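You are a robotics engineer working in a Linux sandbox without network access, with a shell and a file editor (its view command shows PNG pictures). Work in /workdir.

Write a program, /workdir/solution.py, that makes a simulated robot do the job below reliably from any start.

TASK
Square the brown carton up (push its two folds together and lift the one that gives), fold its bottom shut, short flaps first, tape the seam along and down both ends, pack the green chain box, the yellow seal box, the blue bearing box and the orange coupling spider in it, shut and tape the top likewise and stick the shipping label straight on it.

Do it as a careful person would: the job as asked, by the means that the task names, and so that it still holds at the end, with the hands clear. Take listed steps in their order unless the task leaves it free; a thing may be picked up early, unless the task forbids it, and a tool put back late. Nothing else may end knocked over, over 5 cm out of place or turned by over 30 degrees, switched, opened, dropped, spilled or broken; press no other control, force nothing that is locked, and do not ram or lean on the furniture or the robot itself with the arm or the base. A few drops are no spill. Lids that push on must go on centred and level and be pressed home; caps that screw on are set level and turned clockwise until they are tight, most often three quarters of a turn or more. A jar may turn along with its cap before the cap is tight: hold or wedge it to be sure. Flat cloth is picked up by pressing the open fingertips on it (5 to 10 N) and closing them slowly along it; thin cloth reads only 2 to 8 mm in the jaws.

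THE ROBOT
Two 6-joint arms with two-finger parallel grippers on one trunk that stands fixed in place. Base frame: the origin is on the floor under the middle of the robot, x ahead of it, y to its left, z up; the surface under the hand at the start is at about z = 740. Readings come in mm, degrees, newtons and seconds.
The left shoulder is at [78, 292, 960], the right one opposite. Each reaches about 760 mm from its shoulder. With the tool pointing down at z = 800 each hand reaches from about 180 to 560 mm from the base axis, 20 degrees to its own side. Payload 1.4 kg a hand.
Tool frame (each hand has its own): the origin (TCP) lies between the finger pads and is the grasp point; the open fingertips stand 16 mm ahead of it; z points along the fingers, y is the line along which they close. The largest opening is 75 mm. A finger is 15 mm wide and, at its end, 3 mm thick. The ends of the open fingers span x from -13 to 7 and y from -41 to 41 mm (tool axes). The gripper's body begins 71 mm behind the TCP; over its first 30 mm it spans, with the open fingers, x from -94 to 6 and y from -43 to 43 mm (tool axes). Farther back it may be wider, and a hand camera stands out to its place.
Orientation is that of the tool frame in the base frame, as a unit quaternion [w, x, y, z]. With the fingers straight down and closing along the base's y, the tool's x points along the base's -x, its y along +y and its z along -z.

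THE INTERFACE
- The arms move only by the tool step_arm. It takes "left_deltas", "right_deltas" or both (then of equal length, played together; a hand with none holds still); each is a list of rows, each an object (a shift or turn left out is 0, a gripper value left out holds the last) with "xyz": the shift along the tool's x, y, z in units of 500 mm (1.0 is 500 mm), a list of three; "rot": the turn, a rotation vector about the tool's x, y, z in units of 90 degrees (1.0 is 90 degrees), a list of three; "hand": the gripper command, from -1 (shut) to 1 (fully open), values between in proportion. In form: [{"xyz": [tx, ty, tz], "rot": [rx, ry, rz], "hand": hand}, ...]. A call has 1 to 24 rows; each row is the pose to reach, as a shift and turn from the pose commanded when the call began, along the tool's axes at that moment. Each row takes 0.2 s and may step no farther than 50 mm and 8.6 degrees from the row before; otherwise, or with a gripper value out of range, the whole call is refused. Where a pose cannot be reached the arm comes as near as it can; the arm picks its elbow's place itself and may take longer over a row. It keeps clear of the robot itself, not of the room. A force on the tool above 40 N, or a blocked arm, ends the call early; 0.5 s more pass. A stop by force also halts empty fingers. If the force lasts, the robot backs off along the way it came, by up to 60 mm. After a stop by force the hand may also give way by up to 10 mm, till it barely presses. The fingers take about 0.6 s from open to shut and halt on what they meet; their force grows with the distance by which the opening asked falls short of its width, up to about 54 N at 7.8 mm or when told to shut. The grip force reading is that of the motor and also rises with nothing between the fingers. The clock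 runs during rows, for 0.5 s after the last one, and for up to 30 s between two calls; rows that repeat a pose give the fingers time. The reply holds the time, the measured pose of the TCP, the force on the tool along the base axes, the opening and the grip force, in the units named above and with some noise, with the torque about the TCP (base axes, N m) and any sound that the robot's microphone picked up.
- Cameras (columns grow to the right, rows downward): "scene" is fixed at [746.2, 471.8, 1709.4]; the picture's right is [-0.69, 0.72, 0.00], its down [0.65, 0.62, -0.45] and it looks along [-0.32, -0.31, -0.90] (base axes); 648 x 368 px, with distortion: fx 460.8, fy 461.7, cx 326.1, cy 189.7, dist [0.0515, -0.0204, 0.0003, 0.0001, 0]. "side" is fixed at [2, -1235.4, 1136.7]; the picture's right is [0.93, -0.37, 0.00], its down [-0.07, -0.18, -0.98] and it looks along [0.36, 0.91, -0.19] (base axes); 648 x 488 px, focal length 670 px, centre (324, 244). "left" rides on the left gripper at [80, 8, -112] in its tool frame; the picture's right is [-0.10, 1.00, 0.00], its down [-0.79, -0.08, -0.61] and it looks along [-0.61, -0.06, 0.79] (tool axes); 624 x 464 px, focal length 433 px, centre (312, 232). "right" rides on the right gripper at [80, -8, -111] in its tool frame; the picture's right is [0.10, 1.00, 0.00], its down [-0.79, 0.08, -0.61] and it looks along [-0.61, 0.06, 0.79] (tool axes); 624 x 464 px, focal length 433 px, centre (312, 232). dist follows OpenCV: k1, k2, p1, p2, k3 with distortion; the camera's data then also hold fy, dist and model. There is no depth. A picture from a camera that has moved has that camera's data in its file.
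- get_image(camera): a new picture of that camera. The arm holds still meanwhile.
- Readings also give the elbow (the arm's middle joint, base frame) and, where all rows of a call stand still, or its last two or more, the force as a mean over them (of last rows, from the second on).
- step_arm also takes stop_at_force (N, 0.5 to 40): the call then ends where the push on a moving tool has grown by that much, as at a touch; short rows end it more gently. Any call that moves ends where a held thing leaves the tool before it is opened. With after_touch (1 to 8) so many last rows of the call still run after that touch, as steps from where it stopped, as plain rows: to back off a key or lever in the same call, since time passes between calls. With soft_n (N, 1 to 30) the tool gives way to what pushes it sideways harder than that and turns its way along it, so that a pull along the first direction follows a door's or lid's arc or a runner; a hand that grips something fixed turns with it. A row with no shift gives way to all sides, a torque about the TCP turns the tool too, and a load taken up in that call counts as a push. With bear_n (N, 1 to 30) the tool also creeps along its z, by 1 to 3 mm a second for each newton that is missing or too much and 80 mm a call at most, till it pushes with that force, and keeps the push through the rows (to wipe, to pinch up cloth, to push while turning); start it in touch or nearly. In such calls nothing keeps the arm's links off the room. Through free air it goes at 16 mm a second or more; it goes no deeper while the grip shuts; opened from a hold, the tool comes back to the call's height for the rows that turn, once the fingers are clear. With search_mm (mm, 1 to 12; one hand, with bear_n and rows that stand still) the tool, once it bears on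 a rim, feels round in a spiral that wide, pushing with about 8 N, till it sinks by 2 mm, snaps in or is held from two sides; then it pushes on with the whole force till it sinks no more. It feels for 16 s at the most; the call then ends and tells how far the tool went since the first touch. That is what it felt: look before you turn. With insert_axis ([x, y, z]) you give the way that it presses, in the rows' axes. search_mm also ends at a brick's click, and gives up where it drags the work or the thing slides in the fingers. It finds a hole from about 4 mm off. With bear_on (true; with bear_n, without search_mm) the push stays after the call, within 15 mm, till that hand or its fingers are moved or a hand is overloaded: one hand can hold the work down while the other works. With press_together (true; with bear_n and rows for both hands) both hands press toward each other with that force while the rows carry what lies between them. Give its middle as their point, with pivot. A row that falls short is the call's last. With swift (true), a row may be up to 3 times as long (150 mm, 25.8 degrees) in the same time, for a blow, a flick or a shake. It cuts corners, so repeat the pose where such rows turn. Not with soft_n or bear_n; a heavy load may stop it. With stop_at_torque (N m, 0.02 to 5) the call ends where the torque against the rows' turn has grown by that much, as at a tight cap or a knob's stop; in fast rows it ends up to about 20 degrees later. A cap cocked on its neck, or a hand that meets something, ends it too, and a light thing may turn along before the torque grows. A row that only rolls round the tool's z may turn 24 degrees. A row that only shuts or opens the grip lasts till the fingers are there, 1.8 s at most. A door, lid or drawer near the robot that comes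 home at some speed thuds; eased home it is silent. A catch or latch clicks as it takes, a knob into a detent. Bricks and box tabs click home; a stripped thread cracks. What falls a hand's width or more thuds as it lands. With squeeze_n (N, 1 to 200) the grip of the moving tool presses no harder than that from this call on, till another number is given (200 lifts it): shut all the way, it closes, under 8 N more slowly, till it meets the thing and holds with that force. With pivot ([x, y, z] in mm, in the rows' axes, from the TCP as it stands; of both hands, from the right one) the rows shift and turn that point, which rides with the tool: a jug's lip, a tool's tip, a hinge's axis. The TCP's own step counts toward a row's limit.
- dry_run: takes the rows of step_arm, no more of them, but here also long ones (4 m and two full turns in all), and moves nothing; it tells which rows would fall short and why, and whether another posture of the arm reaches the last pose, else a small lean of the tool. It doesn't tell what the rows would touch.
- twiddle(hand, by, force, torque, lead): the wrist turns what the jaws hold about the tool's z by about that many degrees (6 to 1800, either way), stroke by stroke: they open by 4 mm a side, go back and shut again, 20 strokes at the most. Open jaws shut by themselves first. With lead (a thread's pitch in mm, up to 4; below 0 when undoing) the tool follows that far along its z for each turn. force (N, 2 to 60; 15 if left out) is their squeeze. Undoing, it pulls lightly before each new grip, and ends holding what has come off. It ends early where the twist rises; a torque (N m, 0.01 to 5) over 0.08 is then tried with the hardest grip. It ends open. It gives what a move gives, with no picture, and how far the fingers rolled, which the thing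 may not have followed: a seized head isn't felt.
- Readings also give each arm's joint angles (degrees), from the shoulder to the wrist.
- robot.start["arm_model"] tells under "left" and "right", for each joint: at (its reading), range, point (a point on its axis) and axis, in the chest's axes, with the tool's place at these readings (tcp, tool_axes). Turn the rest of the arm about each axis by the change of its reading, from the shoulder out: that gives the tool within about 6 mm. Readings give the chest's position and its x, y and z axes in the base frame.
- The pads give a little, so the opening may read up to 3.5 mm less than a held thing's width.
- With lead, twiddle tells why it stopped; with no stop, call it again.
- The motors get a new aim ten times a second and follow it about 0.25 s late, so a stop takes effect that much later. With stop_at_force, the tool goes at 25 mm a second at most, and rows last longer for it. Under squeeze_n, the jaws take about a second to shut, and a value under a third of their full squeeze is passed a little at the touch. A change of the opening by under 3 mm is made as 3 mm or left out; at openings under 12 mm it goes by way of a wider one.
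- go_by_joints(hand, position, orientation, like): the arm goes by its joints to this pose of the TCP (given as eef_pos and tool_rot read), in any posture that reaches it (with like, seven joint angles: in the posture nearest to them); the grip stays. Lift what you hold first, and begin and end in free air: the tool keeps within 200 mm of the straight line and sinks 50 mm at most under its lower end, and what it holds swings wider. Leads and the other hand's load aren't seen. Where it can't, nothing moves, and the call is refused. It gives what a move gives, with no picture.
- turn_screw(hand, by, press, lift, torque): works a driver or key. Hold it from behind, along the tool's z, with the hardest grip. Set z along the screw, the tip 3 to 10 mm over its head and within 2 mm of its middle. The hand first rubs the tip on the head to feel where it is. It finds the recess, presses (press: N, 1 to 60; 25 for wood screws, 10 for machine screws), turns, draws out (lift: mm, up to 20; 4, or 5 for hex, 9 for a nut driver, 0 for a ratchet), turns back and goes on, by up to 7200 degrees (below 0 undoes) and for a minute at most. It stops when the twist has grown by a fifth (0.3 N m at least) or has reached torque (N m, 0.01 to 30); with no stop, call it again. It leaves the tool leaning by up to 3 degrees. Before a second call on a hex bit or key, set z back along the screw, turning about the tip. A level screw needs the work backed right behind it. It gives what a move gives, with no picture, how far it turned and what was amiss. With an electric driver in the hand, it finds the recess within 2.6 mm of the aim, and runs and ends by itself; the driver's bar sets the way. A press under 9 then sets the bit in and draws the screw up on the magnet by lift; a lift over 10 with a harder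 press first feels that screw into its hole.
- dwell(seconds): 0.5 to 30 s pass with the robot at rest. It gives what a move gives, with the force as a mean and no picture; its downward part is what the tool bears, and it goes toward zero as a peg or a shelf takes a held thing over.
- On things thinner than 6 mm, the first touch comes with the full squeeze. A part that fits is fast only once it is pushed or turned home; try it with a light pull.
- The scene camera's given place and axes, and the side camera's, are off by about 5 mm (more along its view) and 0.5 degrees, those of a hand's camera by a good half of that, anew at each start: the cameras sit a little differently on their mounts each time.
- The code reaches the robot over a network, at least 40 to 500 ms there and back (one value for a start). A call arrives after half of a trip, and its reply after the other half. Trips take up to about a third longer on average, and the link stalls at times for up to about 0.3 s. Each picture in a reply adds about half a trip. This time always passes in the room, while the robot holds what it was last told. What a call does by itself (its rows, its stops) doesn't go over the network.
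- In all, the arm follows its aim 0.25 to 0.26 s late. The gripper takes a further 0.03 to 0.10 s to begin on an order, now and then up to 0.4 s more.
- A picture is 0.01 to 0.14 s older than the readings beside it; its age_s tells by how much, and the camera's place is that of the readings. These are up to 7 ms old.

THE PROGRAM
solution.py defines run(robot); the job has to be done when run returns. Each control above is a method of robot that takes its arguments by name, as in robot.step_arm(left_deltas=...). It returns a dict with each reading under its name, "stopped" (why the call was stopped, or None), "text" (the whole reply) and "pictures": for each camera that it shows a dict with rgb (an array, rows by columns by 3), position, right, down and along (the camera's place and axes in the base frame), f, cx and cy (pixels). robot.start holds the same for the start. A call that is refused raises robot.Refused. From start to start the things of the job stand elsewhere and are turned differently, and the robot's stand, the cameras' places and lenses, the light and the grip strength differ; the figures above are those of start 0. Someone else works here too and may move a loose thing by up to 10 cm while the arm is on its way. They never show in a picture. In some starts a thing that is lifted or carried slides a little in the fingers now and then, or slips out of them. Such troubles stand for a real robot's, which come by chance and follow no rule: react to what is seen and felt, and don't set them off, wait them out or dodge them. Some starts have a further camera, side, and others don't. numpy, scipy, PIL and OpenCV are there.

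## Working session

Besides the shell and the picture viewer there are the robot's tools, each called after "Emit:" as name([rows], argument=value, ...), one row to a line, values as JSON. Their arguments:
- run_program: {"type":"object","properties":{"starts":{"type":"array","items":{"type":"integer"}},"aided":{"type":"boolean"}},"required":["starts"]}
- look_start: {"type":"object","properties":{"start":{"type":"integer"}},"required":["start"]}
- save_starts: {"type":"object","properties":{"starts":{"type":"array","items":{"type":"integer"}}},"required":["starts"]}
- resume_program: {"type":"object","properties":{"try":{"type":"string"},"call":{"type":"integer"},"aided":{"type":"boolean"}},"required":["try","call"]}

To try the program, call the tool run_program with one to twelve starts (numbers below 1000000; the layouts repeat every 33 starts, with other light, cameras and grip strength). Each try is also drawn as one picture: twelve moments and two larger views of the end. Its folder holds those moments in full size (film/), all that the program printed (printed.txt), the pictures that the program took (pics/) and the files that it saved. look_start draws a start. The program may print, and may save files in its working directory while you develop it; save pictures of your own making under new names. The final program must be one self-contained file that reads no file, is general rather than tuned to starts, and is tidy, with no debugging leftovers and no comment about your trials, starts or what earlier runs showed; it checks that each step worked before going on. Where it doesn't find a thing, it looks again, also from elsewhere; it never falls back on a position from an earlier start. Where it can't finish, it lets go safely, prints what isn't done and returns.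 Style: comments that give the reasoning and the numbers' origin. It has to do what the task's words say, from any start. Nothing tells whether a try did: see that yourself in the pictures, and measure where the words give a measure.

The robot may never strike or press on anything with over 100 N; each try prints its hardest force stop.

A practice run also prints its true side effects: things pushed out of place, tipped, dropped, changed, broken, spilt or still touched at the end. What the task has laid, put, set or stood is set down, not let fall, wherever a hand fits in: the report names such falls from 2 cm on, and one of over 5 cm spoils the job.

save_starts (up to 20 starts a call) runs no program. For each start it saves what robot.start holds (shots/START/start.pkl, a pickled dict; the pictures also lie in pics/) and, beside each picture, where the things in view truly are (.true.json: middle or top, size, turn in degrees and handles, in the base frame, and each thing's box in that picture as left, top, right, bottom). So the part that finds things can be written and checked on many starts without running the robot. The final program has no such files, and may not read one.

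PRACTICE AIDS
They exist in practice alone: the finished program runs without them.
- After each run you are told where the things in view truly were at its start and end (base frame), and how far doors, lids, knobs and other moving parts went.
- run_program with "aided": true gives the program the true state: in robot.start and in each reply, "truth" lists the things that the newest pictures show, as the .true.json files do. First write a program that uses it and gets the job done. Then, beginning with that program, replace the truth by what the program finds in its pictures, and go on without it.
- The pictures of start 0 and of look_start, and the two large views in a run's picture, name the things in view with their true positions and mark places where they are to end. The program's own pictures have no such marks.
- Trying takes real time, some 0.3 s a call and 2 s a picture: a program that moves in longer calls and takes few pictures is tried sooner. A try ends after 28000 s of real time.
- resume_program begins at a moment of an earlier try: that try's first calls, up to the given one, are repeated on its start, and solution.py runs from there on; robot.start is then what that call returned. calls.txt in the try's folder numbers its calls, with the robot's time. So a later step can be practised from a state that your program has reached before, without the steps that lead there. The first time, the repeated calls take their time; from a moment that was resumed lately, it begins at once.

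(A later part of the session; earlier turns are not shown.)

```bash
cd /workdir && cat src/g_handle.py src/m_pack.py
```

```text
# -------------------------------------------------------- moving loose things

class Grasp:
    """The tool's pose in the axes of the thing that it holds."""

    def __init__(self, p, R):
        self.p, self.R = p, R

    def aim(self, origin, axes, opening=None):
        return Aim(origin + axes @ self.p, axes @ self.R, opening)


def good_grasps(thing, leans=range(-45, 26, 5), rolls=(0, -10, 10), ahead=0):
    """Grasps across a good, with the fingertips 12 mm under its top and `ahead` of its middle."""
    def grasp(towards, R):
        return Grasp(Z * (GOODS[thing.name][3] - 12) + heading(towards) * ahead - R @ FINGERTIP + R @ X * 2, R)

    return [grasp(towards, tool(towards, lean, roll)) for roll in rolls for lean in leans
            for towards in range(0, 360, thing.kind.period)]


def carrying_grasps():
    """Grasps of the gun's handle, as near to its weight as the roll allows, with the camera toward either end."""
    return [Grasp(vec(-88 + min(lean, 0) * 0.8, HANDLE_Y, HANDLE_HEIGHT - 2), tool(towards, lean * cos(towards)))
            for lean in (15, 25, 35, 45, 0, -15, -30) for towards in (180, 0)]


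# With the camera toward the roller, the wrist can follow the whole stroke of the tape.
TAPING_GRASP = Grasp(vec(-85, HANDLE_Y, HANDLE_HEIGHT - 2), tool(0, 15))


def gape(thing):
    return min(75, thing.kind.width + 26)


def ease(rig, arm, thing, poses, grasp):
    """For many poses of a thing: the room (degrees of joint travel or mm, at most 14) that the hand has to take
    it there with this grasp."""
    axes = turn(Z * poses[:, 2:])
    p = np.column_stack([poses[:, :2], np.full(len(poses), TABLE)]) + axes @ grasp.p
    q, spare = arm.ik(np.stack([p, p + 60 * Z]), np.stack([axes @ grasp.R] * 2))
    room = np.minimum(spare.min(0), 14)
    fair = room > 0
    if fair.any():
        gap = rig.clearance(arm, q[:, fair], gape(thing), [thing], REST, low=True).min(0)
        room[fair] = np.minimum(room[fair], gap + 6)
    return room


def usable(rig, arm, thing, grasps):
    """Those grasps that can be made where the thing lies, the easiest and most upright first."""
    rooms = [ease(rig, arm, thing, thing.pose[None], grasp)[0] for grasp in grasps]
    ranks = [room - 4 * grasp.R[2, 2] - 25 * abs(grasp.R[2, 1]) for room, grasp in zip(rooms, grasps)]
    return [grasps[k] for k in np.argsort(ranks)[::-1] if rooms[k] > 1]


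def free_poses(rig, thing, keep_off, side):
    """Poses on one side of the bench in which a thing lies safely, clear of the others and of these boxes."""
    bench = rig.bench
    poses = np.stack(np.meshgrid(np.arange(bench.front + 40, 740, 15), side * np.arange(60, 700, 15),
                                 np.arange(-180, 180, 10 if thing.kind.period == 360 else 15)), -1).reshape(-1, 3)
    poses = poses[bench.bears(poses, 65)]
    outline = np.concatenate([patch(vec(x, y, 10), (length / 2, width / 2), 0, 6)
                              for x, y, length, width, _ in thing.kind.bulk])
    for box, gap in [(box, 14) for box in rig.boxes([thing])] + [(box, 0) for box in keep_off] + [(PLATE, 80)]:
        origins = np.insert(poses[:, :2], 2, TABLE, 1)
        near = box.distance(origins + 10 * Z) < norm(outline).max() + gap
        points = outline @ np.swapaxes(turn(Z * poses[near, 2:]), 1, 2) + origins[near, None]
        near[near] = box.distance(points).min(1) < gap
        poses = poses[~near]
    return poses


def plan_move(rig, arm, thing, grasps, keep_off, later):
    """A grasp, and a free pose at which the thing can be set down with it and be taken with one of `later`."""
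    poses = free_poses(rig, thing, keep_off, arm.side)
    poses = poses[np.argsort(norm(poses[:, :2] - thing.pose[:2]))]
    best = (4, None, None)
    for batch in np.array_split(poses, len(poses) // 600 + 1) if len(poses) else ():
        again = np.max([ease(rig, arm, thing, batch, grasp) for grasp in later], 0)
        batch, again = batch[again > 4], again[again > 4]
        for grasp in grasps[:8] if len(batch) else ():
            room = np.minimum(again, ease(rig, arm, thing, batch, grasp))
            if room.max() > best[0] + 1:
                best = room.max(), grasp, batch[room.argmax()]
        if best[0] > 11:
            break
    return best[1:]


def hover(rig, arm, points, R):
    """A picture of points from nearly the posture in which the hand will work there: the arm errs as it will then."""
    for distance in vec(1, 0.85) * (170 + 0.7 * norm(np.ptp(points, axis=0))):
        # Seen 24 degrees off the fingers' line, they are in the upper half of the picture.
        aim = Aim(points.mean(0) - R @ (vec(80, 0, -112) + distance * vec(-sin(24), 0, cos(24))), R, 75)
        spare, gap = rig.room({arm: [aim]})
        if spare > 4 and gap > 15:
            rig.go(arm, aim)
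            return snap(rig, arm)
    return look(rig, arm, points, (240, 360), 60)


def has_its_colour(thing, shot):
    """False if the shot shows another colour at the thing's place: it may have been moved while the hand came."""
    (x, y, *_, top), colour = thing.kind.parts[0], glossy(thing.kind.marks[0][0])
    pixels = project(shot.camera, patch(thing.point(x + 25 * (x < 0), y, top), (14, 5), thing.pose[2]))[0]
    pixels = pixels[lookup(shot.clear, pixels)]
    return len(pixels) < 8 or colour(*shot.sample(shot.hues, pixels[None])[0].T).mean() > 0.25


def line_up(thing, shot, across):
    """Refine a thing's pose in a picture from just above the grasp, most of all `across`, where the fingers close.
    False if it is not there."""
    before, shifts = thing.pose.copy(), np.arange(-20, 21)[:, None] * unit(across * (1, 1, 0))
    thing.pose += shifts[contrast([shot], thing, shifts, 4.0)[0].argmax()]
    if fit([shot], thing, [(thing.pose, vec(3, 3, 2)), (shot.wobble, RANGING)], (10, 6, 4, 3), 3.0) < 0.4:
        thing.pose[:], shot.wobble[:] = before, 0
    return has_its_colour(thing, shot)


def pick(rig, arm, thing, grasp):
    """Take a thing and lift it. False if it is not where it was, or was missed."""
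    before = thing.pose.copy()
    if not sight(rig, thing, hover(rig, arm, thing.points(), thing.axes @ grasp.R)):
        find(rig, arm, thing)
        return False
    thing.pose[2] = before[2] + wrap(thing.pose[2] - before[2], thing.kind.period)
    if norm(thing.pose - before) > 25 or ease(rig, arm, thing, thing.pose[None], grasp)[0] < 0:
        return False
    rig.go(arm, grasp.aim(thing.point(z=70), thing.axes, 75))
    if not line_up(thing, snap(rig, arm), arm.pose[1][:, 1]):
        return False
    above, near, at = (grasp.aim(thing.point(z=z), thing.axes, gape(thing)) for z in (60, 26, 0))
    rig.move({arm: above}, 15, hold=1)
    rig.move({arm: near}, 15)
    rig.settle({arm: near}, 2.0, 2)
    if rig.move({arm: at}, 8) and norm(arm.pose[0] - at.p) < 8:
        rig.grip(arm, 0, squeeze_n=thing.kind.squeeze)
        if abs(arm.opening - thing.kind.width) < 7:
            balls = np.concatenate([patch(box.middle, box.half - box.half[2] / 2, thing.pose[2], 3)
                                    for box in thing.boxes()])
            radii = np.repeat([box.half[2] * 1.2 for box in thing.boxes()], 9)
            arm.held, arm.grasp, arm.load = thing, grasp, np.column_stack([(balls - at.p) @ at.R, radii])
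            thing.home = thing.pose.copy() if thing.home is None else thing.home
            rig.shift({arm: 60 * Z}, 15)
            return True
    rig.grip(arm, gape(thing), squeeze_n=200)
    rig.shift({arm: 60 * Z}, 15)
    return False


def put(rig, arm, pose):
    """Set the held thing down at a pose on the bench and lift the hand off it."""
    thing, grasp, origin, axes = arm.held, arm.grasp, vec(*pose[:2], TABLE), turn(Z * pose[2])
    rig.go(arm, grasp.aim(origin + 60 * Z, axes))
    near = grasp.aim(origin + 14 * Z, axes)
    if not rig.move({arm: near}, 10) and norm(arm.tip - near.tip) > 12:
        raise Trouble(f'something is in the way of the {thing.name}')
    thing.pose[:] = pose
    rig.settle({arm: near}, 2.5, 2)
    rig.move({arm: grasp.aim(origin - 2 * Z, axes)}, 5, hold=1)
    rig.release(arm)
    rig.grip(arm, gape(thing), squeeze_n=200)
    rig.shift({arm: 65 * Z}, 12)


def draw_near(rig, arm, thing, grasps):
    """Drag a thing that no grasp reaches to where one does, with the shut fingertips pressed on its top."""
    find(rig, arm, thing)
    top = thing.point(z=max(part[-1] for part in thing.kind.parts))
    drags = vec(*(heading(angle) * length for length in (40, 70, 110) for angle in range(0, 360, 20)))
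    gaps = np.min([box.distance(thing.points() - Z * 10 + drags[:, None, None] * vec(0, 0.3, 0.6, 1)[:, None, None])
                   for box in rig.boxes([thing])], (0, 3))
    drags = drags[(gaps.min(1) >= np.minimum(gaps[:, 0] - 1, 8)) & rig.bench.bears(top + drags, 60)]
    rooms = np.max([ease(rig, arm, thing, thing.pose + drags, grasp) for grasp in grasps], 0)
    home = bearing(arm.base - top)
    tools = [tool(home + off, -lean, roll) for off, lean, roll in (
        (0, 15, 0), (0, 30, 0), (0, 40, 0), (0, 48, 0), (70, 20, 55), (-70, 20, -55), (70, 20, 65), (-70, 20, -65))]
    for drag in drags[np.argsort(-rooms, kind='stable')[:12]]:
        for R in tools:
            # The soft wrist trails by some 10 mm while it drags.
            end = top + drag + unit(drag) * 10
            way = [at_tip(top + Z * 30, R, 0), at_tip(top, R, 0, -8 * Z), at_tip(end, R, 0, -8 * Z),
                   at_tip(top + drag, R, 0), at_tip(top + drag + Z * 50, R, 0)]
            if min(rig.room({arm: way}, [thing])) > 3:
                thing.home = thing.pose.copy() if thing.home is None else thing.home
                rig.go(arm, way[0])
                rig.settle({arm: way[0]}, 2.5, 2)
                rig.move({arm: way[1:]}, 10)
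                thing.pose += drag
                return find(rig, arm, thing)
    raise Trouble(f'the {thing.name} is out of reach')


def set_aside(rig, arm, thing, grasps, keep_off, *wishes):
    """Move a thing to a free place from which it can be taken again; each wish is a list of grasps for that."""
    for _ in range(6):
        try:
            fit_ones = usable(rig, arm, thing, grasps)
            if not fit_ones:
                draw_near(rig, arm, thing, grasps[:60])
                continue
            grasp, pose = next((plan for plan in (plan_move(rig, arm, thing, fit_ones, keep_off, later)
                                                  for later in wishes) if plan[0]), (None, None))
            if grasp is None:
                break
            if pick(rig, arm, thing, grasp):
                return put(rig, arm, pose)
        except Slipped:
            recover(rig, arm, thing)
    raise Trouble(f'the {thing.name} could not be moved aside')


def recover(rig, arm, thing):
    """Find a thing that has just left the fingers. They stay shut till they are clear of it."""
    rig.shift({arm: 60 * Z})
    find(rig, arm, thing)


def in_the_way(thing, boxes):
    return min(box.distance(thing.points() - 5 * Z).min() for box in boxes) < 0


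# ------------------------------------------------------------------- packing

# The hand, 190 mm long and 125 wide, fits into the carton only at its middle, and its wrist motor clears the flaps
# only while the fingers are rolled away from the robot. So the first good is pushed aside, and the others are
# stacked beside it, out of the short flaps' sweep. Each berth is the height of what the good lies on, the hand's
# lean and roll, the fingertips' place along the carton, and how far from its middle the good is held.
BERTHS = dict(zip(GOODS, ((0, 12, 12, 21, 0), (0, 15, 14, 27, 20), (30, 6, 14, 11, 9), (50, 0, 14, 1, 0))))
FLOOR, RIM = TABLE + 2 * BOARD + 1, TABLE + BOARD + 2 * HINGE[LONG] + FLAP


def packing_heading(rig):
    """The carton's heading for packing: nearly square to the left arm, so that its wrist motor points across."""
    return bearing(rig.bench.spot - rig.left.base) + 81


def in_carton(rig, carton, ahead, outward, z, lean, roll, opening=None):
    """An aim for the fingertips, from the open carton's middle: along it, and away from the left arm."""
    towards = carton.lengthwise(packing_heading(rig))
    tip = vec(*carton.pose[:2], z) + heading(towards) * ahead + heading(towards - 90) * outward
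    return at_tip(tip, tool(towards, lean, -roll), opening)


def packing_grasps(good):
    """Grasps that leave a good nearly level in its berth, the best first."""
    _, lean, _, _, ahead = BERTHS[good.name]
    return good_grasps(good, [lean + more for more in (0, -5, 5, -10, 10, -15, -20)], [0], ahead)


def look_in(rig, carton, wanted=None):
    """Measure the open carton from above. Returns for each good that shows in it how far outward it reaches.
    For a good that is `wanted` it looks up to three times, as a wall or gloss can hide it."""
    towards, shots, found = carton.lengthwise(packing_heading(rig)), [], {}
    while not shots or wanted and wanted.name not in found and len(shots) < 3:
        shot = look(rig, rig.left, patch(carton.middle + Z * 80, (LONG / 2, SHORT / 2), towards, 3), (230, 320),
                    66 if shots else 77, unlike=shots)
        shots.append(shot)
        share, seen = match([shot], carton, 24, 9, 0, upper_flaps(carton, 1.5, 1.5))
        if share > 0.5:
            vars(carton).update(vars(seen))
        else:
            watch(rig, carton, flaps=upper_flaps(carton, 3, 3))
            rig.go(rig.right, REST)
        plan = Plan(carton.pose[:2] - 130, carton.pose[:2] + 130, 3.0)
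        ahead, inward = np.moveaxis((plan.xy - carton.pose[:2]) @ turn(Z * towards)[:2, :2], -1, 0)
        inside = rectangle(LONG - 10, SHORT - 10)(ahead, inward)
        for name, (colour, _, _, height) in GOODS.items():
            good = Thing(name, FLOOR + BERTHS[name][0])
            cells = plan.share([shot], good.ground + height, COLOURS[colour]) * inside > 0
            # 40 cells are a quarter of the smallest good. One whose colour is washed out is known by its outline.
            if cells.sum() > 40:
                found[name] = np.percentile(-inward[cells], 95)
            elif wanted and wanted.name == name and good.locate([shot], plan, np.hypot(ahead, inward) < 60):
                found[name] = SHORT / 4
    return found


def stow(rig, carton, good):
    """Lower the held good into its berth. Rolled with the hand, it comes down on its edge."""
    arm, (base, lean, roll, ahead, _) = rig.left, BERTHS[good.name]
    _, _, width, height = GOODS[good.name]
    rest = FLOOR + base + (height - 12) * cos(roll) + width / 2 * sin(roll)
    above, clear, low, at = (in_carton(rig, carton, ahead, 70 * sin(roll), z, lean, roll)
                             for z in (RIM + 50, rest + 40, rest + 15, rest - 2))
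    rig.go(arm, above)
    rig.settle({arm: above}, 2.0, 2)
    rig.move({arm: low}, 12)
    rig.settle({arm: low}, 2.0, 2)
    rig.move({arm: at}, 4, hold=1)
    rig.release(arm)
    rig.grip(arm, good.kind.width + 10, squeeze_n=200)
    rig.move({arm: [Aim(at.p - at.R[:, 2] * 16, at.R), clear, above]}, 12)


def push_aside(rig, carton, good):
    """Push the first good against the near wall with the shut fingertips."""
    arm, (_, lean, _, ahead, _) = rig.left, BERTHS[good.name]
    way = [in_carton(rig, carton, ahead, outward, z, lean, roll, 0) for outward, z, roll in (
        (30, RIM + 30, 20), (35, FLOOR + 60, 22), (57, FLOOR + 36, 26), (57, FLOOR + 14, 26), (18, FLOOR + 14, 15),
        (-21, FLOOR + 14, 4), (-8, FLOOR + 20, 6), (10, FLOOR + 60, 12), (15, RIM + 30, 14))]
    rig.go(arm, way[0])
    rig.move({arm: way[1:3]}, 12)
    rig.settle({arm: way[2]}, 2.0, 2)
    rig.move({arm: way[3:6]}, 7, hold=2)
    rig.move({arm: way[6:]}, 12)


def carry_in(rig, carton, good):
    """Bring a good into the carton, by way of another place if it cannot be gripped as its berth needs."""
    arm, keep_off = rig.left, [Box(carton.middle, (190, 190, 100))]
    for _ in range(8):
        grasps = [grasp for grasp in packing_grasps(good) if ease(rig, arm, good, good.pose[None], grasp)[0] > 6]
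        try:
            if not grasps:
                set_aside(rig, arm, good, good_grasps(good), keep_off, packing_grasps(good)[:6], packing_grasps(good))
            elif pick(rig, arm, good, grasps[0]):
                return stow(rig, carton, good)
        except Slipped:
            rig.shift({arm: Z * max(40, RIM + 40 - arm.tip[2])}, 12)
            if norm(good.pose[:2] - carton.pose[:2]) < 110 and good.name in look_in(rig, carton, good):
                return None
            find(rig, arm, good)
    raise Trouble(f'the {good.name} could not be packed')


def pack(rig, carton):
    """Pack the goods in the task's order, looking into the carton after each."""
    turn_to(rig, carton, packing_heading(rig))
    rig.go(rig.right, REST)
    look_in(rig, carton)
    for good in [thing for thing in rig.things if thing.name in GOODS]:
        carry_in(rig, carton, good)
        rig.things.remove(good)
        found = look_in(rig, carton, good)
        if good.name not in found:
            rig.doubts.append(f'the {good.name} in the carton')
        for _ in range(3):
            if good.name == next(iter(BERTHS)) and found.get(good.name, 0) > -12:
                push_aside(rig, carton, good)
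                found = {good.name: -50, **look_in(rig, carton)}
```

```bash
cd /workdir && cat src/h_carton.py src/o_job.py
```

```text
# --------------------------------------------- watching and sliding the carton

SEAM = 160.0     # the seam's heading for taping: the one at which the right wrist reaches the whole stroke


def match(shots, carton, span, swing, opened, flaps):
    """A copy of the carton fitted to the shots, and the share of its edges that they show."""
    seen = carton.moved(carton.pose)
    for shot in shots:
        shot.wobble[:] = 0
    search(shots, seen, span, range(-swing, swing + 1, 3), 3 + span / 70, 12)
    unknowns = [(seen.pose, vec(8, 8, 4)), (seen.opened, opened), (seen.flaps, flaps)]
    unknowns += [(shot.wobble, WOBBLE) for shot in shots]
    share = fit(shots, seen, unknowns, (16, 12, 8, 5, 3, 3))
    for k in np.flatnonzero(np.broadcast_to(flaps, 8) > 10):
        sweep(shots, seen, seen.flaps, k, np.arange(0, 110, 2.5))
        share = fit(shots, seen, unknowns, (5, 3))
    return share, seen


def watch(rig, carton, opened=0.0, flaps=0.0, otherwise=()):
    """Measure the carton's pose with the free hands' cameras, and with it its squareness and flaps, given these
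    spreads. If it is not seen at once, it is sought farther afield, and also lying as one of `otherwise`."""
    fits = []
    for span, swing, distance, enough in ((24, 9, (300, 430), 0.55), (130, 36, (380, 500), 0.55),
                                          (220, 90, (420, 560), 0.45)):
        shots = [look(rig, arm, carton.points(), distance, 40) for arm in rig.arms if not len(arm.load)]
        fits += [match(shots, guess, span, swing, opened, flaps) for guess in [carton, *otherwise * (span > 24)]]
        share, seen = max(fits, key=lambda found: found[0])
        if share > enough:
            vars(carton).update(vars(seen))
            return
    raise Trouble('the carton is not seen as it should be')


def roomiest(rig, carton, options):
    """The hands' ways with the most room, each hand's taken from any of the options, and that room.
    15 degrees or mm are as good as more, and then the earlier option wins."""
    def room(ways):
        return min(15, *rig.room(ways, [carton]))

    own = [sorted(({arm: ways[arm]} for ways in options), key=room, reverse=True)[:3] for arm in options[0]]
    best = max(({**a, **b} for a in own[0] for b in own[-1]) if len(own) > 1 else own[0], key=room)
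    return best, room(best)


def best_ways(rig, carton, options):
    """The roomiest ways. The balls round the hands are generous, so an overlap of 2 mm is still free."""
    ways, room = roomiest(rig, carton, options)
    if room < -2:
        raise Trouble('there is no room to work on the carton')
    return ways


def bring(rig, aims):
    """Bring both hands to their aims through free air, in whichever order is free."""
    order = sorted(aims, key=lambda arm: rig.clearance(rig.other(arm), rig.other(arm).q,
                                                       partner=arm.ik(aims[arm].p, aims[arm].R)[0]), reverse=True)
    first, second = order[0], rig.other(order[0])
    if second not in aims or rig.clearance(second, second.q, partner=first.ik(aims[first].p, aims[first].R)[0]) < 15:
        rig.go(second, REST)
    for arm in order:
        rig.go(arm, aims[arm])


def part(ways, k):
    """One aim of each hand's way."""
    return {arm: way[k] for arm, way in ways.items()}


def stretch(ways, first, last=None):
    """A stretch of each hand's way."""
    return part(ways, slice(first, last))


def on_bench(point, R, height):
    """Where the shut fingertips are when their lowest corner is so high above the bench at this point."""
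    return vec(*point[:2], TABLE + height + np.abs(R[2, :2]) @ (6, 3))


def touch_bench(rig):
    """Lower both hands till each feels the bench: the calibration leaves its height uncertain by some 6 mm."""
    rig.shift({arm: -3 * Z for arm in rig.arms}, 3, hold=1)
    free = {arm: arm.force[2] for arm in rig.arms}
    for _ in range(8):
        shifts = {arm: -2.5 * Z for arm in rig.arms if arm.force[2] < free[arm] + 3}
        if shifts:
            rig.shift(shifts, 2.5, hold=1)


def sliding(rig, carton, goal, across, pitch):
    """Ways to slide the flat or the shut carton between the fingertips, set on it along the heading `across`."""
    lengthwise, ways = abs(wrap(across - carton.pose[2], 180)) < 45, {}
    if carton.opened[0] < 45:
        half, level, roll, force = (LONG + SHORT) / 2 if lengthwise else HINGE[LONG] + FLAP, 1, 22, 3
    else:
        half, level, roll, force = SHORT / 2 + BOARD + 3, 62, 32, 6
    for arm in rig.arms:
        def aim(share, off, height, push=0):
            pose = carton.pose + (goal - carton.pose) * share
            line = across + pose[2] - carton.pose[2]
            out, R = heading(line) * arm.side, tool(line + 90, -pitch, roll * arm.side)
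            return at_tip(on_bench(pose[:2] + out[:2] * (half + off), R, level + height), R, 0, -out * push)

        ways[arm] = ([aim(0, 16, 50), aim(0, 16, 11), aim(0, 14, 0), aim(0, 0, 0, force)]
                     + [aim(share, 0, 0, force) for share in np.linspace(0, 1, 7)[1:]]
                     + [aim(1, 14, 1), aim(1, 20, 70)])
    return ways


def skim(rig, aims):
    """Trim both hands so that at these aims they are just off the bench: fingertips pushed along it dig in."""
    touch_bench(rig)
    floors = {arm: arm.tip[2] for arm in aims}
    for arm, aim in aims.items():
        rig.correct(arm, Z * (floors[arm] + 1 - aim.tip[2]))
    for _ in range(5):
        low = [arm for arm in aims if arm.tip[2] < floors[arm] + 1.3]
        for arm in low:
            rig.correct(arm, Z)
        if low:
            rig.move(aims, 6)


def slide(rig, carton, goal, *headings):
    """Slide the flat or the shut carton to a pose, held along the first of these headings that has room."""
    choices = [[sliding(rig, carton, goal, across, pitch) for pitch in (0, 12, -12, 24, -24, 36, 46)]
               for across in headings]
    ways = best_ways(rig, carton, max(choices, key=lambda options: min(4, roomiest(rig, carton, options)[1])))
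    bring(rig, part(ways, 0))
    rig.move(part(ways, 1), 15)
    rig.settle(part(ways, 1))
    if carton.opened[0] < 45:
        skim(rig, part(ways, 2))
    # A hand that is borne up has come down on the carton instead of beside it.
    beside = rig.move(stretch(ways, 2, 4), 6, hold=1) and max(arm.force[2] for arm in ways) < 14
    if beside and rig.move(stretch(ways, 4, -2), 14, hold=1):
        rig.move(stretch(ways, -2), 12)
        carton.pose = goal
    else:
        rig.relax(*ways)
        rig.shift({arm: 70 * Z + unit((arm.tip - carton.middle) * (1, 1, 0)) * 20 for arm in ways}, 10)
    watch(rig, carton)


def flat_goals(rig, carton):
    """Where the flat carton goes, step by step: it is turned by 45 degrees at a time, and only where its corners
    (219 mm from its middle) miss the card (420 mm behind the bench's edge)."""
    spot, yaw = rig.bench.spot, -90 + wrap(carton.pose[2] + 90)
    x, y = np.clip(420, rig.bench.front + 80, rig.bench.front + 188), spot[1] + 40
    turns = [vec(x, y, yaw), vec(x, y, (yaw - 90) / 2)] if abs(yaw + 90) > 40 else []
    return turns + [vec(spot[0], y, -90)]


def clear_the_way(rig, carton):
    """Move the gun and the goods out of the reach of the carton and of the hands that work on it."""
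    spot = rig.bench.spot
    keep_off = [Box(spot + (-20, 40, 0), (175, 305, 100))]
    poses = [carton.pose] + flat_goals(rig, carton)
    # The flat carton's half sizes, 180 by 125, with room for the fingers where they will hold it.
    swept = (245, 145, 100) if len(poses) == 2 else (205, 190, 100)
    for a, b in zip(poses, poses[1:]):
        for pose in np.linspace(a, a + (b - a) * (1, 1, 0) + (0, 0, wrap(b[2] - a[2])), 4):
            keep_off.append(Box((*pose[:2], TABLE), swept, turn(Z * pose[2])))
    gun, goods = rig.gun, [thing for thing in rig.things if thing.name in GOODS]
    if in_the_way(gun, keep_off):
        set_aside(rig, rig.right, gun, carrying_grasps(), keep_off, [TAPING_GRASP], carrying_grasps()[:8])
    rig.go(rig.right, REST, 75)
    for good in sorted(goods, key=lambda good: norm(good.point() - rig.left.base)):
        if in_the_way(good, keep_off):
            set_aside(rig, rig.left, good, good_grasps(good), keep_off, good_grasps(good, [15], [0]),
                      good_grasps(good, [-30, -15, 0], [0]))


def slide_flat(rig, carton):
    """Bring the flat carton to the work spot, its folds to the sides and its bottom flaps toward the robot."""
    watch(rig, carton)
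    for _ in range(6):
        goals = flat_goals(rig, carton)
        goal = goals[0] if len(goals) == 1 or norm(goals[0][:2] - carton.pose[:2]) > 30 else goals[1]
        spin = wrap(goal[2] - carton.pose[2])
        if len(goals) == 1 and norm(goal[:2] - carton.pose[:2]) < 18 and abs(spin) < 6:
            return
        spin = np.clip(spin, -50, 50)
        across = 90 + wrap(carton.pose[2] + spin / 2, 90) - spin / 2
        slide(rig, carton, vec(*goal[:2], carton.pose[2] + spin), across, across - 90 * np.sign(across + spin / 2 - 90))
    raise Trouble('the flat carton could not be slid to the work spot')


# ------------------------------------------------------------------- the job

def put_gun_back(rig, carton):
    """Return the gun to where it first lay, or as near to it as the carton leaves room."""
    arm, gun = rig.right, rig.gun
    rig.go(rig.left, REST)
    grasps = carrying_grasps()
    homes = gun.home + vec(*((x, y, 0) for y in (0, -15, -30) for x in (0, -15, 15)))
    rooms = np.array([np.minimum(ease(rig, arm, gun, homes, grasp), 6) for grasp in grasps])
    best = rooms.max(0).argmax()
    grasps = [grasp for grasp, room in zip(grasps, rooms[:, best]) if room > rooms.max() - 4]
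    for _ in range(6):
        find(rig, arm, gun)
        if norm(gun.pose[:2] - gun.home[:2]) < 40 and abs(wrap(gun.pose[2] - gun.home[2])) < 15:
            return
        both = usable(rig, arm, gun, grasps)
        if not both:
            set_aside(rig, arm, gun, carrying_grasps(), [], grasps)
        elif pick(rig, arm, gun, both[0]):
            put(rig, arm, homes[best])
    raise Trouble('the tape gun could not be put back')


def closing(end):
    """The steps that shut and tape the end which is up."""
    return [(f'turn the carton for its {end} short flaps', lambda rig, carton: turn_to(rig, carton, 90)),
            (f'fold the {end} short flaps', fold_short_flaps),
            (f'turn the carton for its {end} long flaps', lambda rig, carton: turn_to(rig, carton, SEAM)),
            (f'fold the {end} long flaps', fold_long_flaps),
            (f'tape the {end} seam', tape_seam)]


JOB = [('clear the work spot', clear_the_way),
       ('slide the flat carton to it', slide_flat),
       ('square the carton up', square_up),
       ('stand it bottom up', lambda rig, carton: stand(rig, carton, 1)),
       *closing('bottom'),
       ('stand it on its bottom', lambda rig, carton: stand(rig, carton, -1)),
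       ('pack the goods', pack),
       *closing('top'),
       ('turn the carton for the label', turn_for_label),
       ('stick the label on', stick_label),
       ('put the tape gun back', put_gun_back)]


def withdraw(rig):
    """Lift both hands off the work, set down what they carry where it was taken, and bring them to rest."""
    rig.relax(*rig.arms)
    for arm in rig.arms:
        try:
            rig.shift({arm: Z * np.clip(RIM + 40 - arm.tip[2], 0, 160)}, 12)
            if arm.held:
                put(rig, arm, arm.held.pose.copy())
        except (Trouble, rig.robot.Refused) as trouble:
            print(f'While letting go: {trouble}.')
    for arm in rig.arms:
        try:
            rig.go(arm, REST)
        except (Trouble, rig.robot.Refused) as trouble:
            print(f'While letting go: {trouble}.')


def take_stock(rig, carton):
    """Look at everything anew."""
    shots = [shot for arm in rig.arms if not len(arm.load) for shot in overview(rig, arm)]
    for thing in rig.things[1:]:
        thing.locate(shots, BENCH, vacant(rig, BENCH, thing) & (norm(BENCH.xy - thing.pose[:2]) < 150))
    loose = (carton.axes[2, 2] ** 2 > 0.5) * (carton.flaps != 90)
    watch(rig, carton, opened=3, flaps=upper_flaps(carton, 12, 12) * loose)


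def attempt(rig, step):
    """Do a step. Each one starts from what is seen, so after trouble it can be begun anew."""
    for tries_left in (2, 1, 0):
        try:
            if tries_left < 2:
                withdraw(rig)
                take_stock(rig, rig.carton)
            return step(rig, rig.carton)
        except (Trouble, rig.robot.Refused) as trouble:
            if not tries_left:
                raise
            print(f'Trying again: {trouble}.')


def run(robot):
    rig, to_do = Rig(robot), list(JOB)
    try:
        survey(rig)
        while to_do:
            attempt(rig, to_do[0][1])
            to_do.pop(0)
    except Exception as trouble:    # whatever ends the job early, the hands must still let go
        print(f'Stopped: {trouble}. Not done: ' + '; '.join(name for name, _ in to_do) + '.')
    withdraw(rig)
    for doubt in rig.doubts:
        print(f'Not confirmed: {doubt}.')
```

```bash
cd /workdir
ls runs/076_start39; grep -n "" runs/076_start39/log.txt | sed -n 1,60p | cut -c1-220
```

```text
calls.txt
crash.pkl
film
film.png
k0.pkl
k1.pkl
k10.pkl
k2.pkl
k3.pkl
k4.pkl
k5.pkl
k6.pkl
k7.pkl
k8.pkl
k9.pkl
log.txt
pics
printed.txt
shots.pkl
solution.py
trace.txt
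1:[ 315. -660.] car[454 -76 -79] tap[ 536 -328   -3] lab[ 553 -485    6] gre[667 385  78] yel[472 350  57] blu[539 191 -45] ora[691  30 -57]
2:MARK k0 56 t=140 real=247
3:## 0 clear the work spot
4:   sight 58 tape g True 0.54 [ 540.1 -320.6   -3.6] 
5:   line_up True 0.93 [ 0.9 -2.7 -0.3]
6:   pick 66 tape g True g22
7:   put 72 [ 400. -420.  -70.]
8:   sight 75 yellow True 0.68 [475.2 345.9  55.4] 
9:   line_up True 0.99 [0.5 1.3 0.3]
10:   pick 82 yellow True g47
11:   put 87 [475. 420. 105.]
12:   sight 90 blue b True 1.00 [542.6 189.9 -44.8] 
13:   line_up True 1.00 [5.6 1.  0.1]
14:   pick 99 blue b False g75
15:   sight 101 blue b True 0.52 [608.2 170.1 -43.6] 
16:   pick 101 blue b False g75
17:   sight 103 blue b True 0.52 [601.1 165.7 -43.8] 
18:   line_up True 1.00 [0.3 2.2 0.2]
19:   pick 112 blue b True g54
20:   put 118 [580. 420.  30.]
21:MARK k1 119 t=269 real=486
22:## 1 slide the flat carton to it
23:   watch 123 0.95 [453.4 -74.8 -79.2] op[2.]  | 
24:   watch 148 0.95 [431.1  60.2 -89.6] op[2.]  | 
25:MARK k2 149 t=314 real=556
26:## 2 square the carton up
27:   push_folds 167 tilt 42 [429.2 236.7 738.8]
28:   watch 177 0.97 [439.4 126.3 -88.5] op[91.8]  | 
29:MARK k3 178 t=378 real=685
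30:## 3 stand it bottom up
31:   watch 190 0.90 [428.4  20.   -1.1] op[90.1] [ 1 -1 -3 -2  0  0  0  0] | 
32:MARK k4 191 t=408 real=738
33:## 4 turn the carton for its bottom short flaps
34:MARK k5 192 t=409 real=739
35:## 5 fold the bottom short flaps
36: ! 198 main/attempt/fold_short_flaps/move stopped in row 4 (right hand): the held thing left the tool; the comma {'stopped in row 4 (right hand)': 'the held thing left the tool; the commanded pose is now the measured 
37:   watch 205 0.92 [429.5  20.6  -1.1] op[90.1] [ 0 86 -1 85  0  0  0  0] | 
38:MARK k6 206 t=444 real=799
39:## 6 turn the carton for its bottom long flaps
40:   watch 217 0.92 [441.4  18.3  69. ] op[87.5] [-1 86  1 85  0  0  0  0] | 
41:MARK k7 218 t=475 real=854
42:## 7 fold the bottom long flaps
43:   watch 259 0.68 [445.4  23.7  68.1] op[88.9] [51 86 63 85  0  0  0  0] | 
44:MARK k8 260 t=548 real=1007
45:## 8 tape the bottom seam
46:   sight 263 tape g True 0.50 [ 403.3 -426.2  -69.6] 
47:   line_up True 0.89 [-0.9  0.8  0.5]
48:   pick 270 tape g True g22
49:   measure 279 True 0.63 [-1.8  1.1  2.1 -1.2  1.1 -1. ]
50:   stroke 316 -134/-4/-50 -118/-3/-51* -118/-2/-26* -112/-1/0 -99/-7/17 -94/-9/4* -96/-7/4 -98/-7/4 -81/-2/4* -52/-2/4* -18/-2/3*
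51:          11/-3/4** 42/-3/5** 68/-5/5* 90/-5/5** 103/-4/5 119/-14/-14 122/-3/-20 113/-4/-19 112/-3/-20* 111/-3/-33* 112/-3/-48* 113/-1/-49S 146/-4/-33 159/-1/59
52:   put 324 [ 400. -420. -100.]
53:   watch 328 0.75 [443.4  20.7  68.4] op[88.9] [90 86 90 85  0  0  0  0] | 
54:   bare_stretches 336 []
55:MARK k9 337 t=732 real=1461
56:## 9 stand it on its bottom
57:   watch 350 0.86 [434.7  20.2  -0.6] op[89.4] [90 90 90 90  4  1  1 -1] | 
58:   watch 361 0.75 [430.5  21.7  -1.2] op[89.2] [90 90 90 90  1  2  1  0] | 
59:MARK k10 362 t=798 real=1571
60:## 10 pack the goods
```

```bash
cd /workdir && cat src/c_rig.py
```

```text
# -------------------------------------------------------------------- motion

REST = vec(-10, -30, 75, 80, 90, 0)     # a posture high up and out of the other arm's way
# Detours keep off the joints' ends, and off the stretched elbow, where straight steps of the tool go astray.
FREE_RANGE = RANGE + vec((8, -8), (8, -8), (28, -10), (8, -8), (8, -8), (8, -8))
# The robot's own stand, and the wall to the left of the bench, as the side camera shows them.
PLATE, MAST = Box((0, 0, 790), (143, 480, 80)), Box((-60, 0, 1200), (55, 55, 400))
WALL = Box((400, 830, 1000), (900, 100, 900))


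class Aim:
    """Where a hand is to be, its opening, and the forces that it is to exert there as (point, force)."""

    def __init__(self, p, R, opening=None, pushes=()):
        self.p, self.R, self.opening, self.pushes = p, R, opening, list(pushes)
        self.tip = p + R @ FINGERTIP


def at_tip(tip, R, opening=None, force=None):
    return Aim(tip - R @ FINGERTIP, R, opening, [] if force is None else [(tip, force)])


def tool(towards, lean=0.0, roll=0.0):
    """Tool axes with the fingers down and the camera on the side `towards`. A lean swings the fingertips to that
    side, and a roll swings them to its left."""
    return turn(Z * towards) @ turn(Y * -lean) @ vec(X, -Y, -Z) @ turn(X * roll)


class Rig:
    """Both arms: their readings, straight moves, and planned moves that keep clear of things."""

    def __init__(self, robot):
        self.robot = robot
        self.left, self.right = self.arms = Arm('left'), Arm('right')
        self.fixtures = [PLATE, MAST, WALL]
        self.bench = self.carton = self.gun = self.feeder = None
        self.things, self.heard, self.doubts = [], [], []
        self.random = np.random.default_rng(0)
        self.read(robot.start)
        for arm in self.arms:
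            arm.aim = arm.read_pose

    def other(self, arm):
        return self.right if arm is self.left else self.left

    def read(self, reply):
        """Take both arms' readings and the sounds from a reply."""
        for arm in self.arms:
            arm.reading = vec(*reply[arm.name + '_joint angles'])[JOINTS]
            w, x, y, z = reply[arm.name + '_tool_rot']
            arm.read_pose = vec(*reply[arm.name + '_eef_pos']), Rotation.from_quat([x, y, z, w]).as_matrix()
            arm.force = vec(*reply[arm.name + '_force'])
            arm.opening = reply[arm.name + '_grip_width']
        if reply.get('heard'):
            self.heard.append(str(reply['heard']))
        return reply

    def hears(self, sound):
        return sum(heard.count(sound) for heard in self.heard)

    def anchor(self, arm):
        """Rows count from the commanded pose. A stop sets that to a measured one, which is then known only to
        within the arm's sag; a move by joints to where the hand is makes it exact again."""
        p, R = arm.read_pose
        x, y, z, w = Rotation.from_matrix(R).as_quat()
        try:
            self.read(self.robot.go_by_joints(hand=arm.name, position=p.tolist(), orientation=[w, x, y, z],
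                                              like=np.insert(arm.reading, 2, 0).tolist()))
            arm.aim, arm.adrift = (p, R), False
        except self.robot.Refused:
            pass

    def command(self, arm, aim):
        """The pose to ask for, so that the soft arm truly gets to the aim and pushes as told."""
        q, spare = arm.ik(aim.p, aim.R)
        if spare < -12:
            raise Trouble(f'the {arm.name} hand cannot reach {np.round(aim.p)}')
        give = sum((arm.give(q, point, force) for point, force in aim.pushes), np.zeros(6))
        return arm.chain(np.clip(q + give + arm.trim - arm.offset, RANGE[:, 0] + 1, RANGE[:, 1] - 1)) + (aim.opening,)

    def move(self, aims, step=25.0, hold=0, **options):
        """Straight moves through each hand's aims, in step with each other. True if nothing stopped them."""
        aims = {arm: way if isinstance(way, list) else [way] for arm, way in aims.items()}
        return self.play({arm: [self.command(arm, aim) for aim in way] for arm, way in aims.items()},
                         step, hold, **options)

    def play(self, poses, step=25.0, hold=0, **options):
        """Cut commanded poses into rows of `step` mm at most (8 degrees per 40 mm) and send them."""
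        rows, last = {arm: [] for arm in poses}, {arm: arm.aim for arm in poses}
        for stage in zip(*poses.values()):
            legs = {arm: (*last[arm], p - last[arm][0], rotvec(last[arm][1].T @ R), opening)
                    for arm, (p, R, opening) in zip(poses, stage)}
            count = max(1, *(math.ceil(max(norm(leg[2]) / step, norm(leg[3]) / min(8, step / 2)))
                             for leg in legs.values()))
            for arm, (p, R, shift, spin, opening) in legs.items():
                rows[arm] += [(p + shift * k / count, R @ turn(spin * k / count), opening)
                              for k in range(1, count + 1)]
                last[arm] = rows[arm][-1][:2]
        for way in rows.values():
            way += way[-1:] * hold
        for first in range(0, len(next(iter(rows.values()))), 24):
            deltas = {}
            for arm, way in rows.items():
                p0, R0 = arm.aim
                deltas[arm.name + '_deltas'] = [
                    {'xyz': ((p - p0) @ R0 / 500).tolist(), 'rot': (rotvec(R0.T @ R) / 90).tolist(),
                     **({} if opening is None else {'hand': float(np.clip(opening / 37.5 - 1, -1, 1))})}
                    for p, R, opening in way[first:first + 24]]
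                arm.aim = way[first:first + 24][-1][:2]
            idle = {arm: arm.read_pose for arm in self.arms if arm not in rows}
            reply = self.read(self.robot.step_arm(**deltas, **options))
            short = any('out of reach' in key for key in reply)
            # A stop makes both hands' measured poses the commanded ones; a row that falls short ends the call.
            for arm in self.arms if reply['stopped'] else rows if short else ():
                arm.aim, arm.adrift = idle.get(arm, arm.read_pose), True
            for arm in self.arms:
                if arm.held and arm.opening < arm.held.kind.width - 12:
                    arm.held.pose[:2] = arm.balls(arm.q)[0][-len(arm.load):, :2].mean(0)
                    raise Slipped(f'the {self.release(arm).name} slipped out of the fingers')
            if reply['stopped'] or short:
                return False
        return True

    def settle(self, aims, within=1.2, tries=4):
        """Trim out what gravity and the joints' friction leave between free hands and their aims."""
        for _ in range(tries):
            off = [arm for arm, aim in aims.items() if norm(aim.tip - arm.tip) > within and arm.force[2] < 12]
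            if not off:
                break
            for arm in off:
                arm.trim = np.clip(arm.trim + 0.9 * (arm.ik(aims[arm].p, aims[arm].R)[0] - arm.q), -4, 4)
            self.move({arm: aims[arm] for arm in off}, hold=1)

    def correct(self, arm, error):
        """Trim a hand's later moves by this shift."""
        p, R = arm.pose
        arm.trim = arm.trim + arm.ik(p + error, R)[0] - arm.ik(p, R)[0]

    def release(self, arm):
        thing, arm.held, arm.load = arm.held, None, np.zeros((0, 4))
        return thing

    def grip(self, arm, opening, **options):
        return self.play({arm: [(*arm.aim, opening)]}, hold=3, **options)

    def shift(self, shifts, step=25.0, **options):
        """Move hands by so much from where they are commanded."""
        return self.play({arm: [(arm.aim[0] + d, arm.aim[1], None)] for arm, d in shifts.items()}, step, **options)

    def relax(self, *arms):
        """Take the push out of hands that press on something, leaving them where they are."""
        self.play({arm: [(*arm.read_pose, None)] for arm in arms}, step=15)

    def wait(self, seconds):
        self.read(self.robot.dwell(seconds=seconds))

    def boxes(self, ignore=()):
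        ignore = [*ignore, self.left.held, self.right.held]
        return self.fixtures + [box for thing in self.things if thing not in ignore for box in thing.boxes()]

    def room(self, ways, ignore=()):
        """Over all the hands' aims: the least joint travel to spare, and the least gap to what is not to be touched."""
        postures = {arm: arm.ik(vec(*(aim.p for aim in way)), vec(*(aim.R for aim in way)))
                    for arm, way in ways.items()}
        spare = min(spare.min() for _, spare in postures.values())
        if spare < -12:
            return spare, spare
        return spare, min(self.clearance(arm, postures[arm][0], max(aim.opening or 0 for aim in way), ignore,
                                         postures.get(self.other(arm), [REST])[0], low=True).min()
                          for arm, way in ways.items())

    def clearance(self, arm, q, opening=None, ignore=(), partner=None, low=False):
        """Least gap between the arm in postures q and the table, the things, the fixtures and the other arm.
        With `low`, the fingers and their load are meant to be at the table."""
        centres, radii = arm.balls(q, opening)
        gap = (centres[..., 2] - TABLE - radii)[..., HAND_BODY if low else slice(None)].min(-1)
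        for box in self.boxes(ignore):
            gap = np.minimum(gap, (box.distance(centres[..., 2:, :]) - radii[2:]).min(-1))
        other = self.other(arm)
        theirs, their_radii = other.balls(other.q if partner is None else partner)
        squared = ((centres ** 2).sum(-1)[..., None] + (theirs ** 2).sum(-1)[..., None, :]
                   - 2 * centres @ np.swapaxes(theirs, -1, -2))
        # The robot itself keeps its hands 20 mm from its plate and its links 50 from the other arm.
        gap = np.minimum(gap, (PLATE.distance(centres[..., HAND_BODY, :]) - radii[HAND_BODY] - 20).min(-1))
        wider = np.maximum(*np.ix_(*(50 * (np.arange(len(sizes)) < 10) for sizes in (radii, their_radii))))
        gap = np.minimum(gap, (np.sqrt(np.maximum(squared, 0)) - radii[:, None] - their_radii - wider).min((-1, -2)))
        own = norm(centres[..., 12:, None, :] - centres[..., None, :4, :]) - radii[12:, None] - radii[:4]
        return np.minimum(gap, own.min((-1, -2)))

    def route(self, arm, goal, opening, margin=25.0):
        """Corners of a way through joint space; the margin shrinks toward ends that have less."""
        start = arm.q
        ends = self.clearance(arm, np.array([start, goal]), opening)
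        t = np.linspace(0, 1, 14)[:, None]

        def free(corners):
            q = corners[:, :-1, None] + t * np.diff(corners, axis=1)[:, :, None]
            q = q.reshape(len(corners), -1, 6)
            p = arm.fk(q)[0]
            need = np.minimum(margin, np.minimum(ends[0] - 3 + 0.15 * norm(p - p[:, :1]),
                                                 ends[1] - 3 + 0.15 * norm(p - p[:, -1:])))
            return (self.clearance(arm, q, opening) >= need).all(1)

        def best_near(way, spread):
            corners = np.repeat(way, 150 // len(way), 0)
            noise = self.random.normal(0, spread, (150, 1, 6)) + self.random.normal(0, spread / 2, corners[:, 2:].shape)
            corners[:, 1:-1] = np.clip(corners[:, 1:-1] + noise, *FREE_RANGE.T)
            good = corners[free(corners)]
            # What is carried is kept low, where a slip does it no harm.
            cost = np.abs(np.diff(good, axis=1)).max(-1).sum(-1) + bool(arm.held) * arm.fk(good)[0][..., 2].max(-1)
            return good[cost.argmin()] if len(good) else None

        if free(np.linspace(start, goal, 3)[None])[0]:
            return [goal]
        for spread, count in ((10, 1), (8, 2), (20, 1), (15, 2), (30, 1), (25, 2), (40, 2), (25, 3), (40, 3)):
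            straight = np.linspace(start, goal, count + 2)
            way = best_near(straight[None], spread)
            if way is not None:
                for _ in range(2 * bool(arm.held)):
                    shorter = best_near(np.linspace(way, straight, 6), 3)
                    way = way if shorter is None else shorter
                return list(way[1:])
        return None

    def go(self, arm, goal, opening=None):
        """Bring a hand through free air to an aim or a posture."""
        if arm.tip[2] < TABLE + 25:
            self.shift({arm: 50 * Z}, 12)
        arm.trim, step = np.zeros(6), 30 if len(arm.load) else 42
        if isinstance(goal, Aim):
            opening, final = goal.opening, self.command(arm, goal)
            goal = arm.ik(goal.p, goal.R)[0]
        else:
            final = arm.chain(goal - arm.offset) + (opening,)
        for _ in range(3):
            if arm.adrift:
                self.anchor(arm)
            corners = self.route(arm, goal, max(arm.opening, opening or 0))
            if corners is None:
                raise Trouble(f'no free way for the {arm.name} arm')
            poses, q = [], arm.q
            for corner in corners:
                p, R = arm.fk(np.linspace(q, corner, 20))
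                length = max(norm(np.diff(p, axis=0)).sum() / step,
                             norm(rotvec(np.swapaxes(R[:-1], 1, 2) @ R[1:])).sum() * 6 / step)
                for posture in np.linspace(q, corner, math.ceil(length * 1.1) + 1)[1:]:
                    poses.append(arm.chain(posture - arm.offset) + (opening,))
                q = corner
            if self.play({arm: poses[:-1] + [final]}, step=48, hold=1):
                return
        raise Trouble(f'the {arm.name} arm was stopped on its way')
```

```bash
cd /workdir && sed -n 60,200p runs/076_start39/log.txt | cut -c1-260; echo; sed -n '/## 10/,/MARK k11/p' runs/076_start65/log.txt | cut -c1-220; echo;  sed -n '/## 1 /,/MARK k2/p' runs/076_start55/log.txt | cut -c1-260
```

```text
## 10 pack the goods
   watch 375 0.86 [439.4  17.7  44. ] op[88.5] [90 90 90 90  2  2  0  0] | 
   look_in 378 {}
   sight 380 green  True 0.57 [675.9 382.4  77.9] 
   line_up True 0.86 [12.1 -5.6  0.5]
PRINT Trying again: the left hand cannot reach [683. 366. 822.].
 ! 384 main/attempt/withdraw/shift  {'left hand out of reach, approached as fa': 'row 2 (row 2: the arm is stretched; short by 12.0 mm and 0.0 degrees)'}
   watch 410 0.89 [440.1  17.6  43.9] op[88.3] [90 90 90 90  1  2 -1  3] | 
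   look_in 413 {}
   sight 415 green  True 0.68 [677.4 382.   77.9] 
   pick 415 green  False g75
   sight 417 green  True 0.41 [677.1 381.9  77.9] 
   sight 421 green  True 0.41 [651.4 369.6  77.5] 
   draw_near 421 green chain box
   sight 423 green  True 0.59 [648.7 368.7  77.7] 
   line_up True 0.80 [ 0.7 -2.8  0.1]
   pick 431 green  True g50
   put 437 [595. 315.  75.]
   sight 440 green  True 0.31 [607.5 326.8  69. ] 
   line_up True 0.99 [-1.3 -1.8 -0.2]
   pick 448 green  True g50
   look_in 457 {'gree': 39}
   look_in 464 {'gree': -20}
   sight 466 yellow True 0.63 [474.5 419.2 104.2] 
   line_up True 0.83 [-0.4 -1.8  0.5]
   pick 473 yellow True g47
   look_in 480 {'gree': -20, 'yell': 42}
   sight 483 blue b True 0.60 [586.7 425.6  30.5] 
   line_up True 0.99 [5.6 2.  0.1]
   pick 491 blue b True g55
   look_in 503 {'gree': -19, 'yell': 41, 'blue': 42}
   sight 505 orange True 0.17 [ 700.6   30.5 -118.2] 
   pick 505 orange False g75
   sight 508 orange True 0.44 [707.6  34.8 -57.9] 
PRINT Trying again: the orange coupling spider is out of reach.
 ! 517 main/attempt/take_stock/overview/look/go stopped in row 19 (left hand): the arm was blocked; the commanded pose {'the left forearm leant on something, up ': '', 'stopped in row 19 (left hand)': 'the arm was blocked; the commanded pose is now 
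 ! 519 main/attempt/take_stock/overview/look/go  {'the left forearm leant on something, up ': ''}
 ! 521 main/attempt/take_stock/overview/look/go stopped in row 2 (left hand): the arm was blocked; the commanded pose  {'the left forearm leant on something, up ': '', 'stopped in row 2 (left hand)': 'the arm was blocked; the commanded pose is now t
   watch 541 0.80 [436.4  18.   44.6] op[89.] [90 90 90 90  2  1  0  2] | 
   look_in 544 {'gree': -21, 'yell': 40, 'blue': 40}
   sight 546 orange True 0.04 [695.   33.3 -57.6] 
   pick 546 orange False g75
   sight 548 orange True 0.00 [ 694.2   29.3 -178.2] 
^^^^
  File "solution.py", line 2297, in carry_in
    set_aside(rig, arm, good, good_grasps(good), keep_off, packing_grasps(good)[:6], packing_grasps(good))
    ~~~~~~~~~^^^^^^^^^^^^^^^^^^^^^^^^^^^^^^^^^^^^^^^^^^^^^^^^^^^^^^^^^^^^^^^^^^^^^^^^^^^^^^^^^^^^^^^^^^^^^
  File "solution.py", line 1400, in set_aside
    draw_near(rig, arm, thing, grasps[:60])
    ~~~~~~~~~^^^^^^^^^^^^^^^^^^^^^^^^^^^^^^
  File "solution.py", line 2643, in g
    r=f(*a,**k); P('  ',name,a[0].robot.n if isinstance(a[0],Rig) else '',show(r,*a,**k)); return r
  File "solution.py", line 1391, in draw_near
    raise Trouble(f'the {thing.name} is out of reach')
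<run_path>.Trouble: the orange coupling spider is out of reach

MARK crash 549 t=1194 real=2204

## 10 pack the goods
   watch 394 0.85 [428.7  17.4  44.1] op[88.4] [90 90 90 90  2  0 -1  0] | 
   look_in 397 {}
   sight 399 green  True 0.37 [484.6 423.4 -30.1] 
   line_up True 1.00 [ 0.1  0.1 -0. ]
   pick 407 green  True g50
   look_in 417 {'gree': 40}
   look_in 424 {'gree': -18}
   sight 427 yellow True 0.62 [386. 480. -75.] 
   line_up True 1.00 [-0.1 -0.7  0. ]
   pick 435 yellow True g47
   look_in 445 {'gree': -17, 'yell': 43}
   sight 447 blue b True 0.60 [309.6 432.4 119.9] 
   line_up True 1.00 [-0.4 -0.9 -0.1]
   pick 454 blue b True g55
   look_in 465 {'gree': -17, 'yell': 44, 'blue': 45}
   sight 467 orange True 0.00 [475.9 506.5 -14.6] 
   line_up True 0.92 [ 0.5 -1.2  0.1]
   pick 475 orange True g52
   look_in 484 {'gree': -18, 'yell': 44, 'blue': 47, 'oran': 38}
MARK k11 485 t=1117 real=2143

## 1 slide the flat carton to it
   watch 124 0.92 [319.   -9.2 -86. ] op[2.]  | 
 ! 141 main/attempt/slide_flat/slide/move stopped in row 13 (right hand): the force on the tool passed its limit {'stopped in row 13 (right hand)': 'the force on the tool passed its limit at 62 N (the readings are from after the stop); the com
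   watch 153 0.97 [415.6  54.9 -88.8] op[2.]  | 
MARK k2 154 t=295 real=525
```

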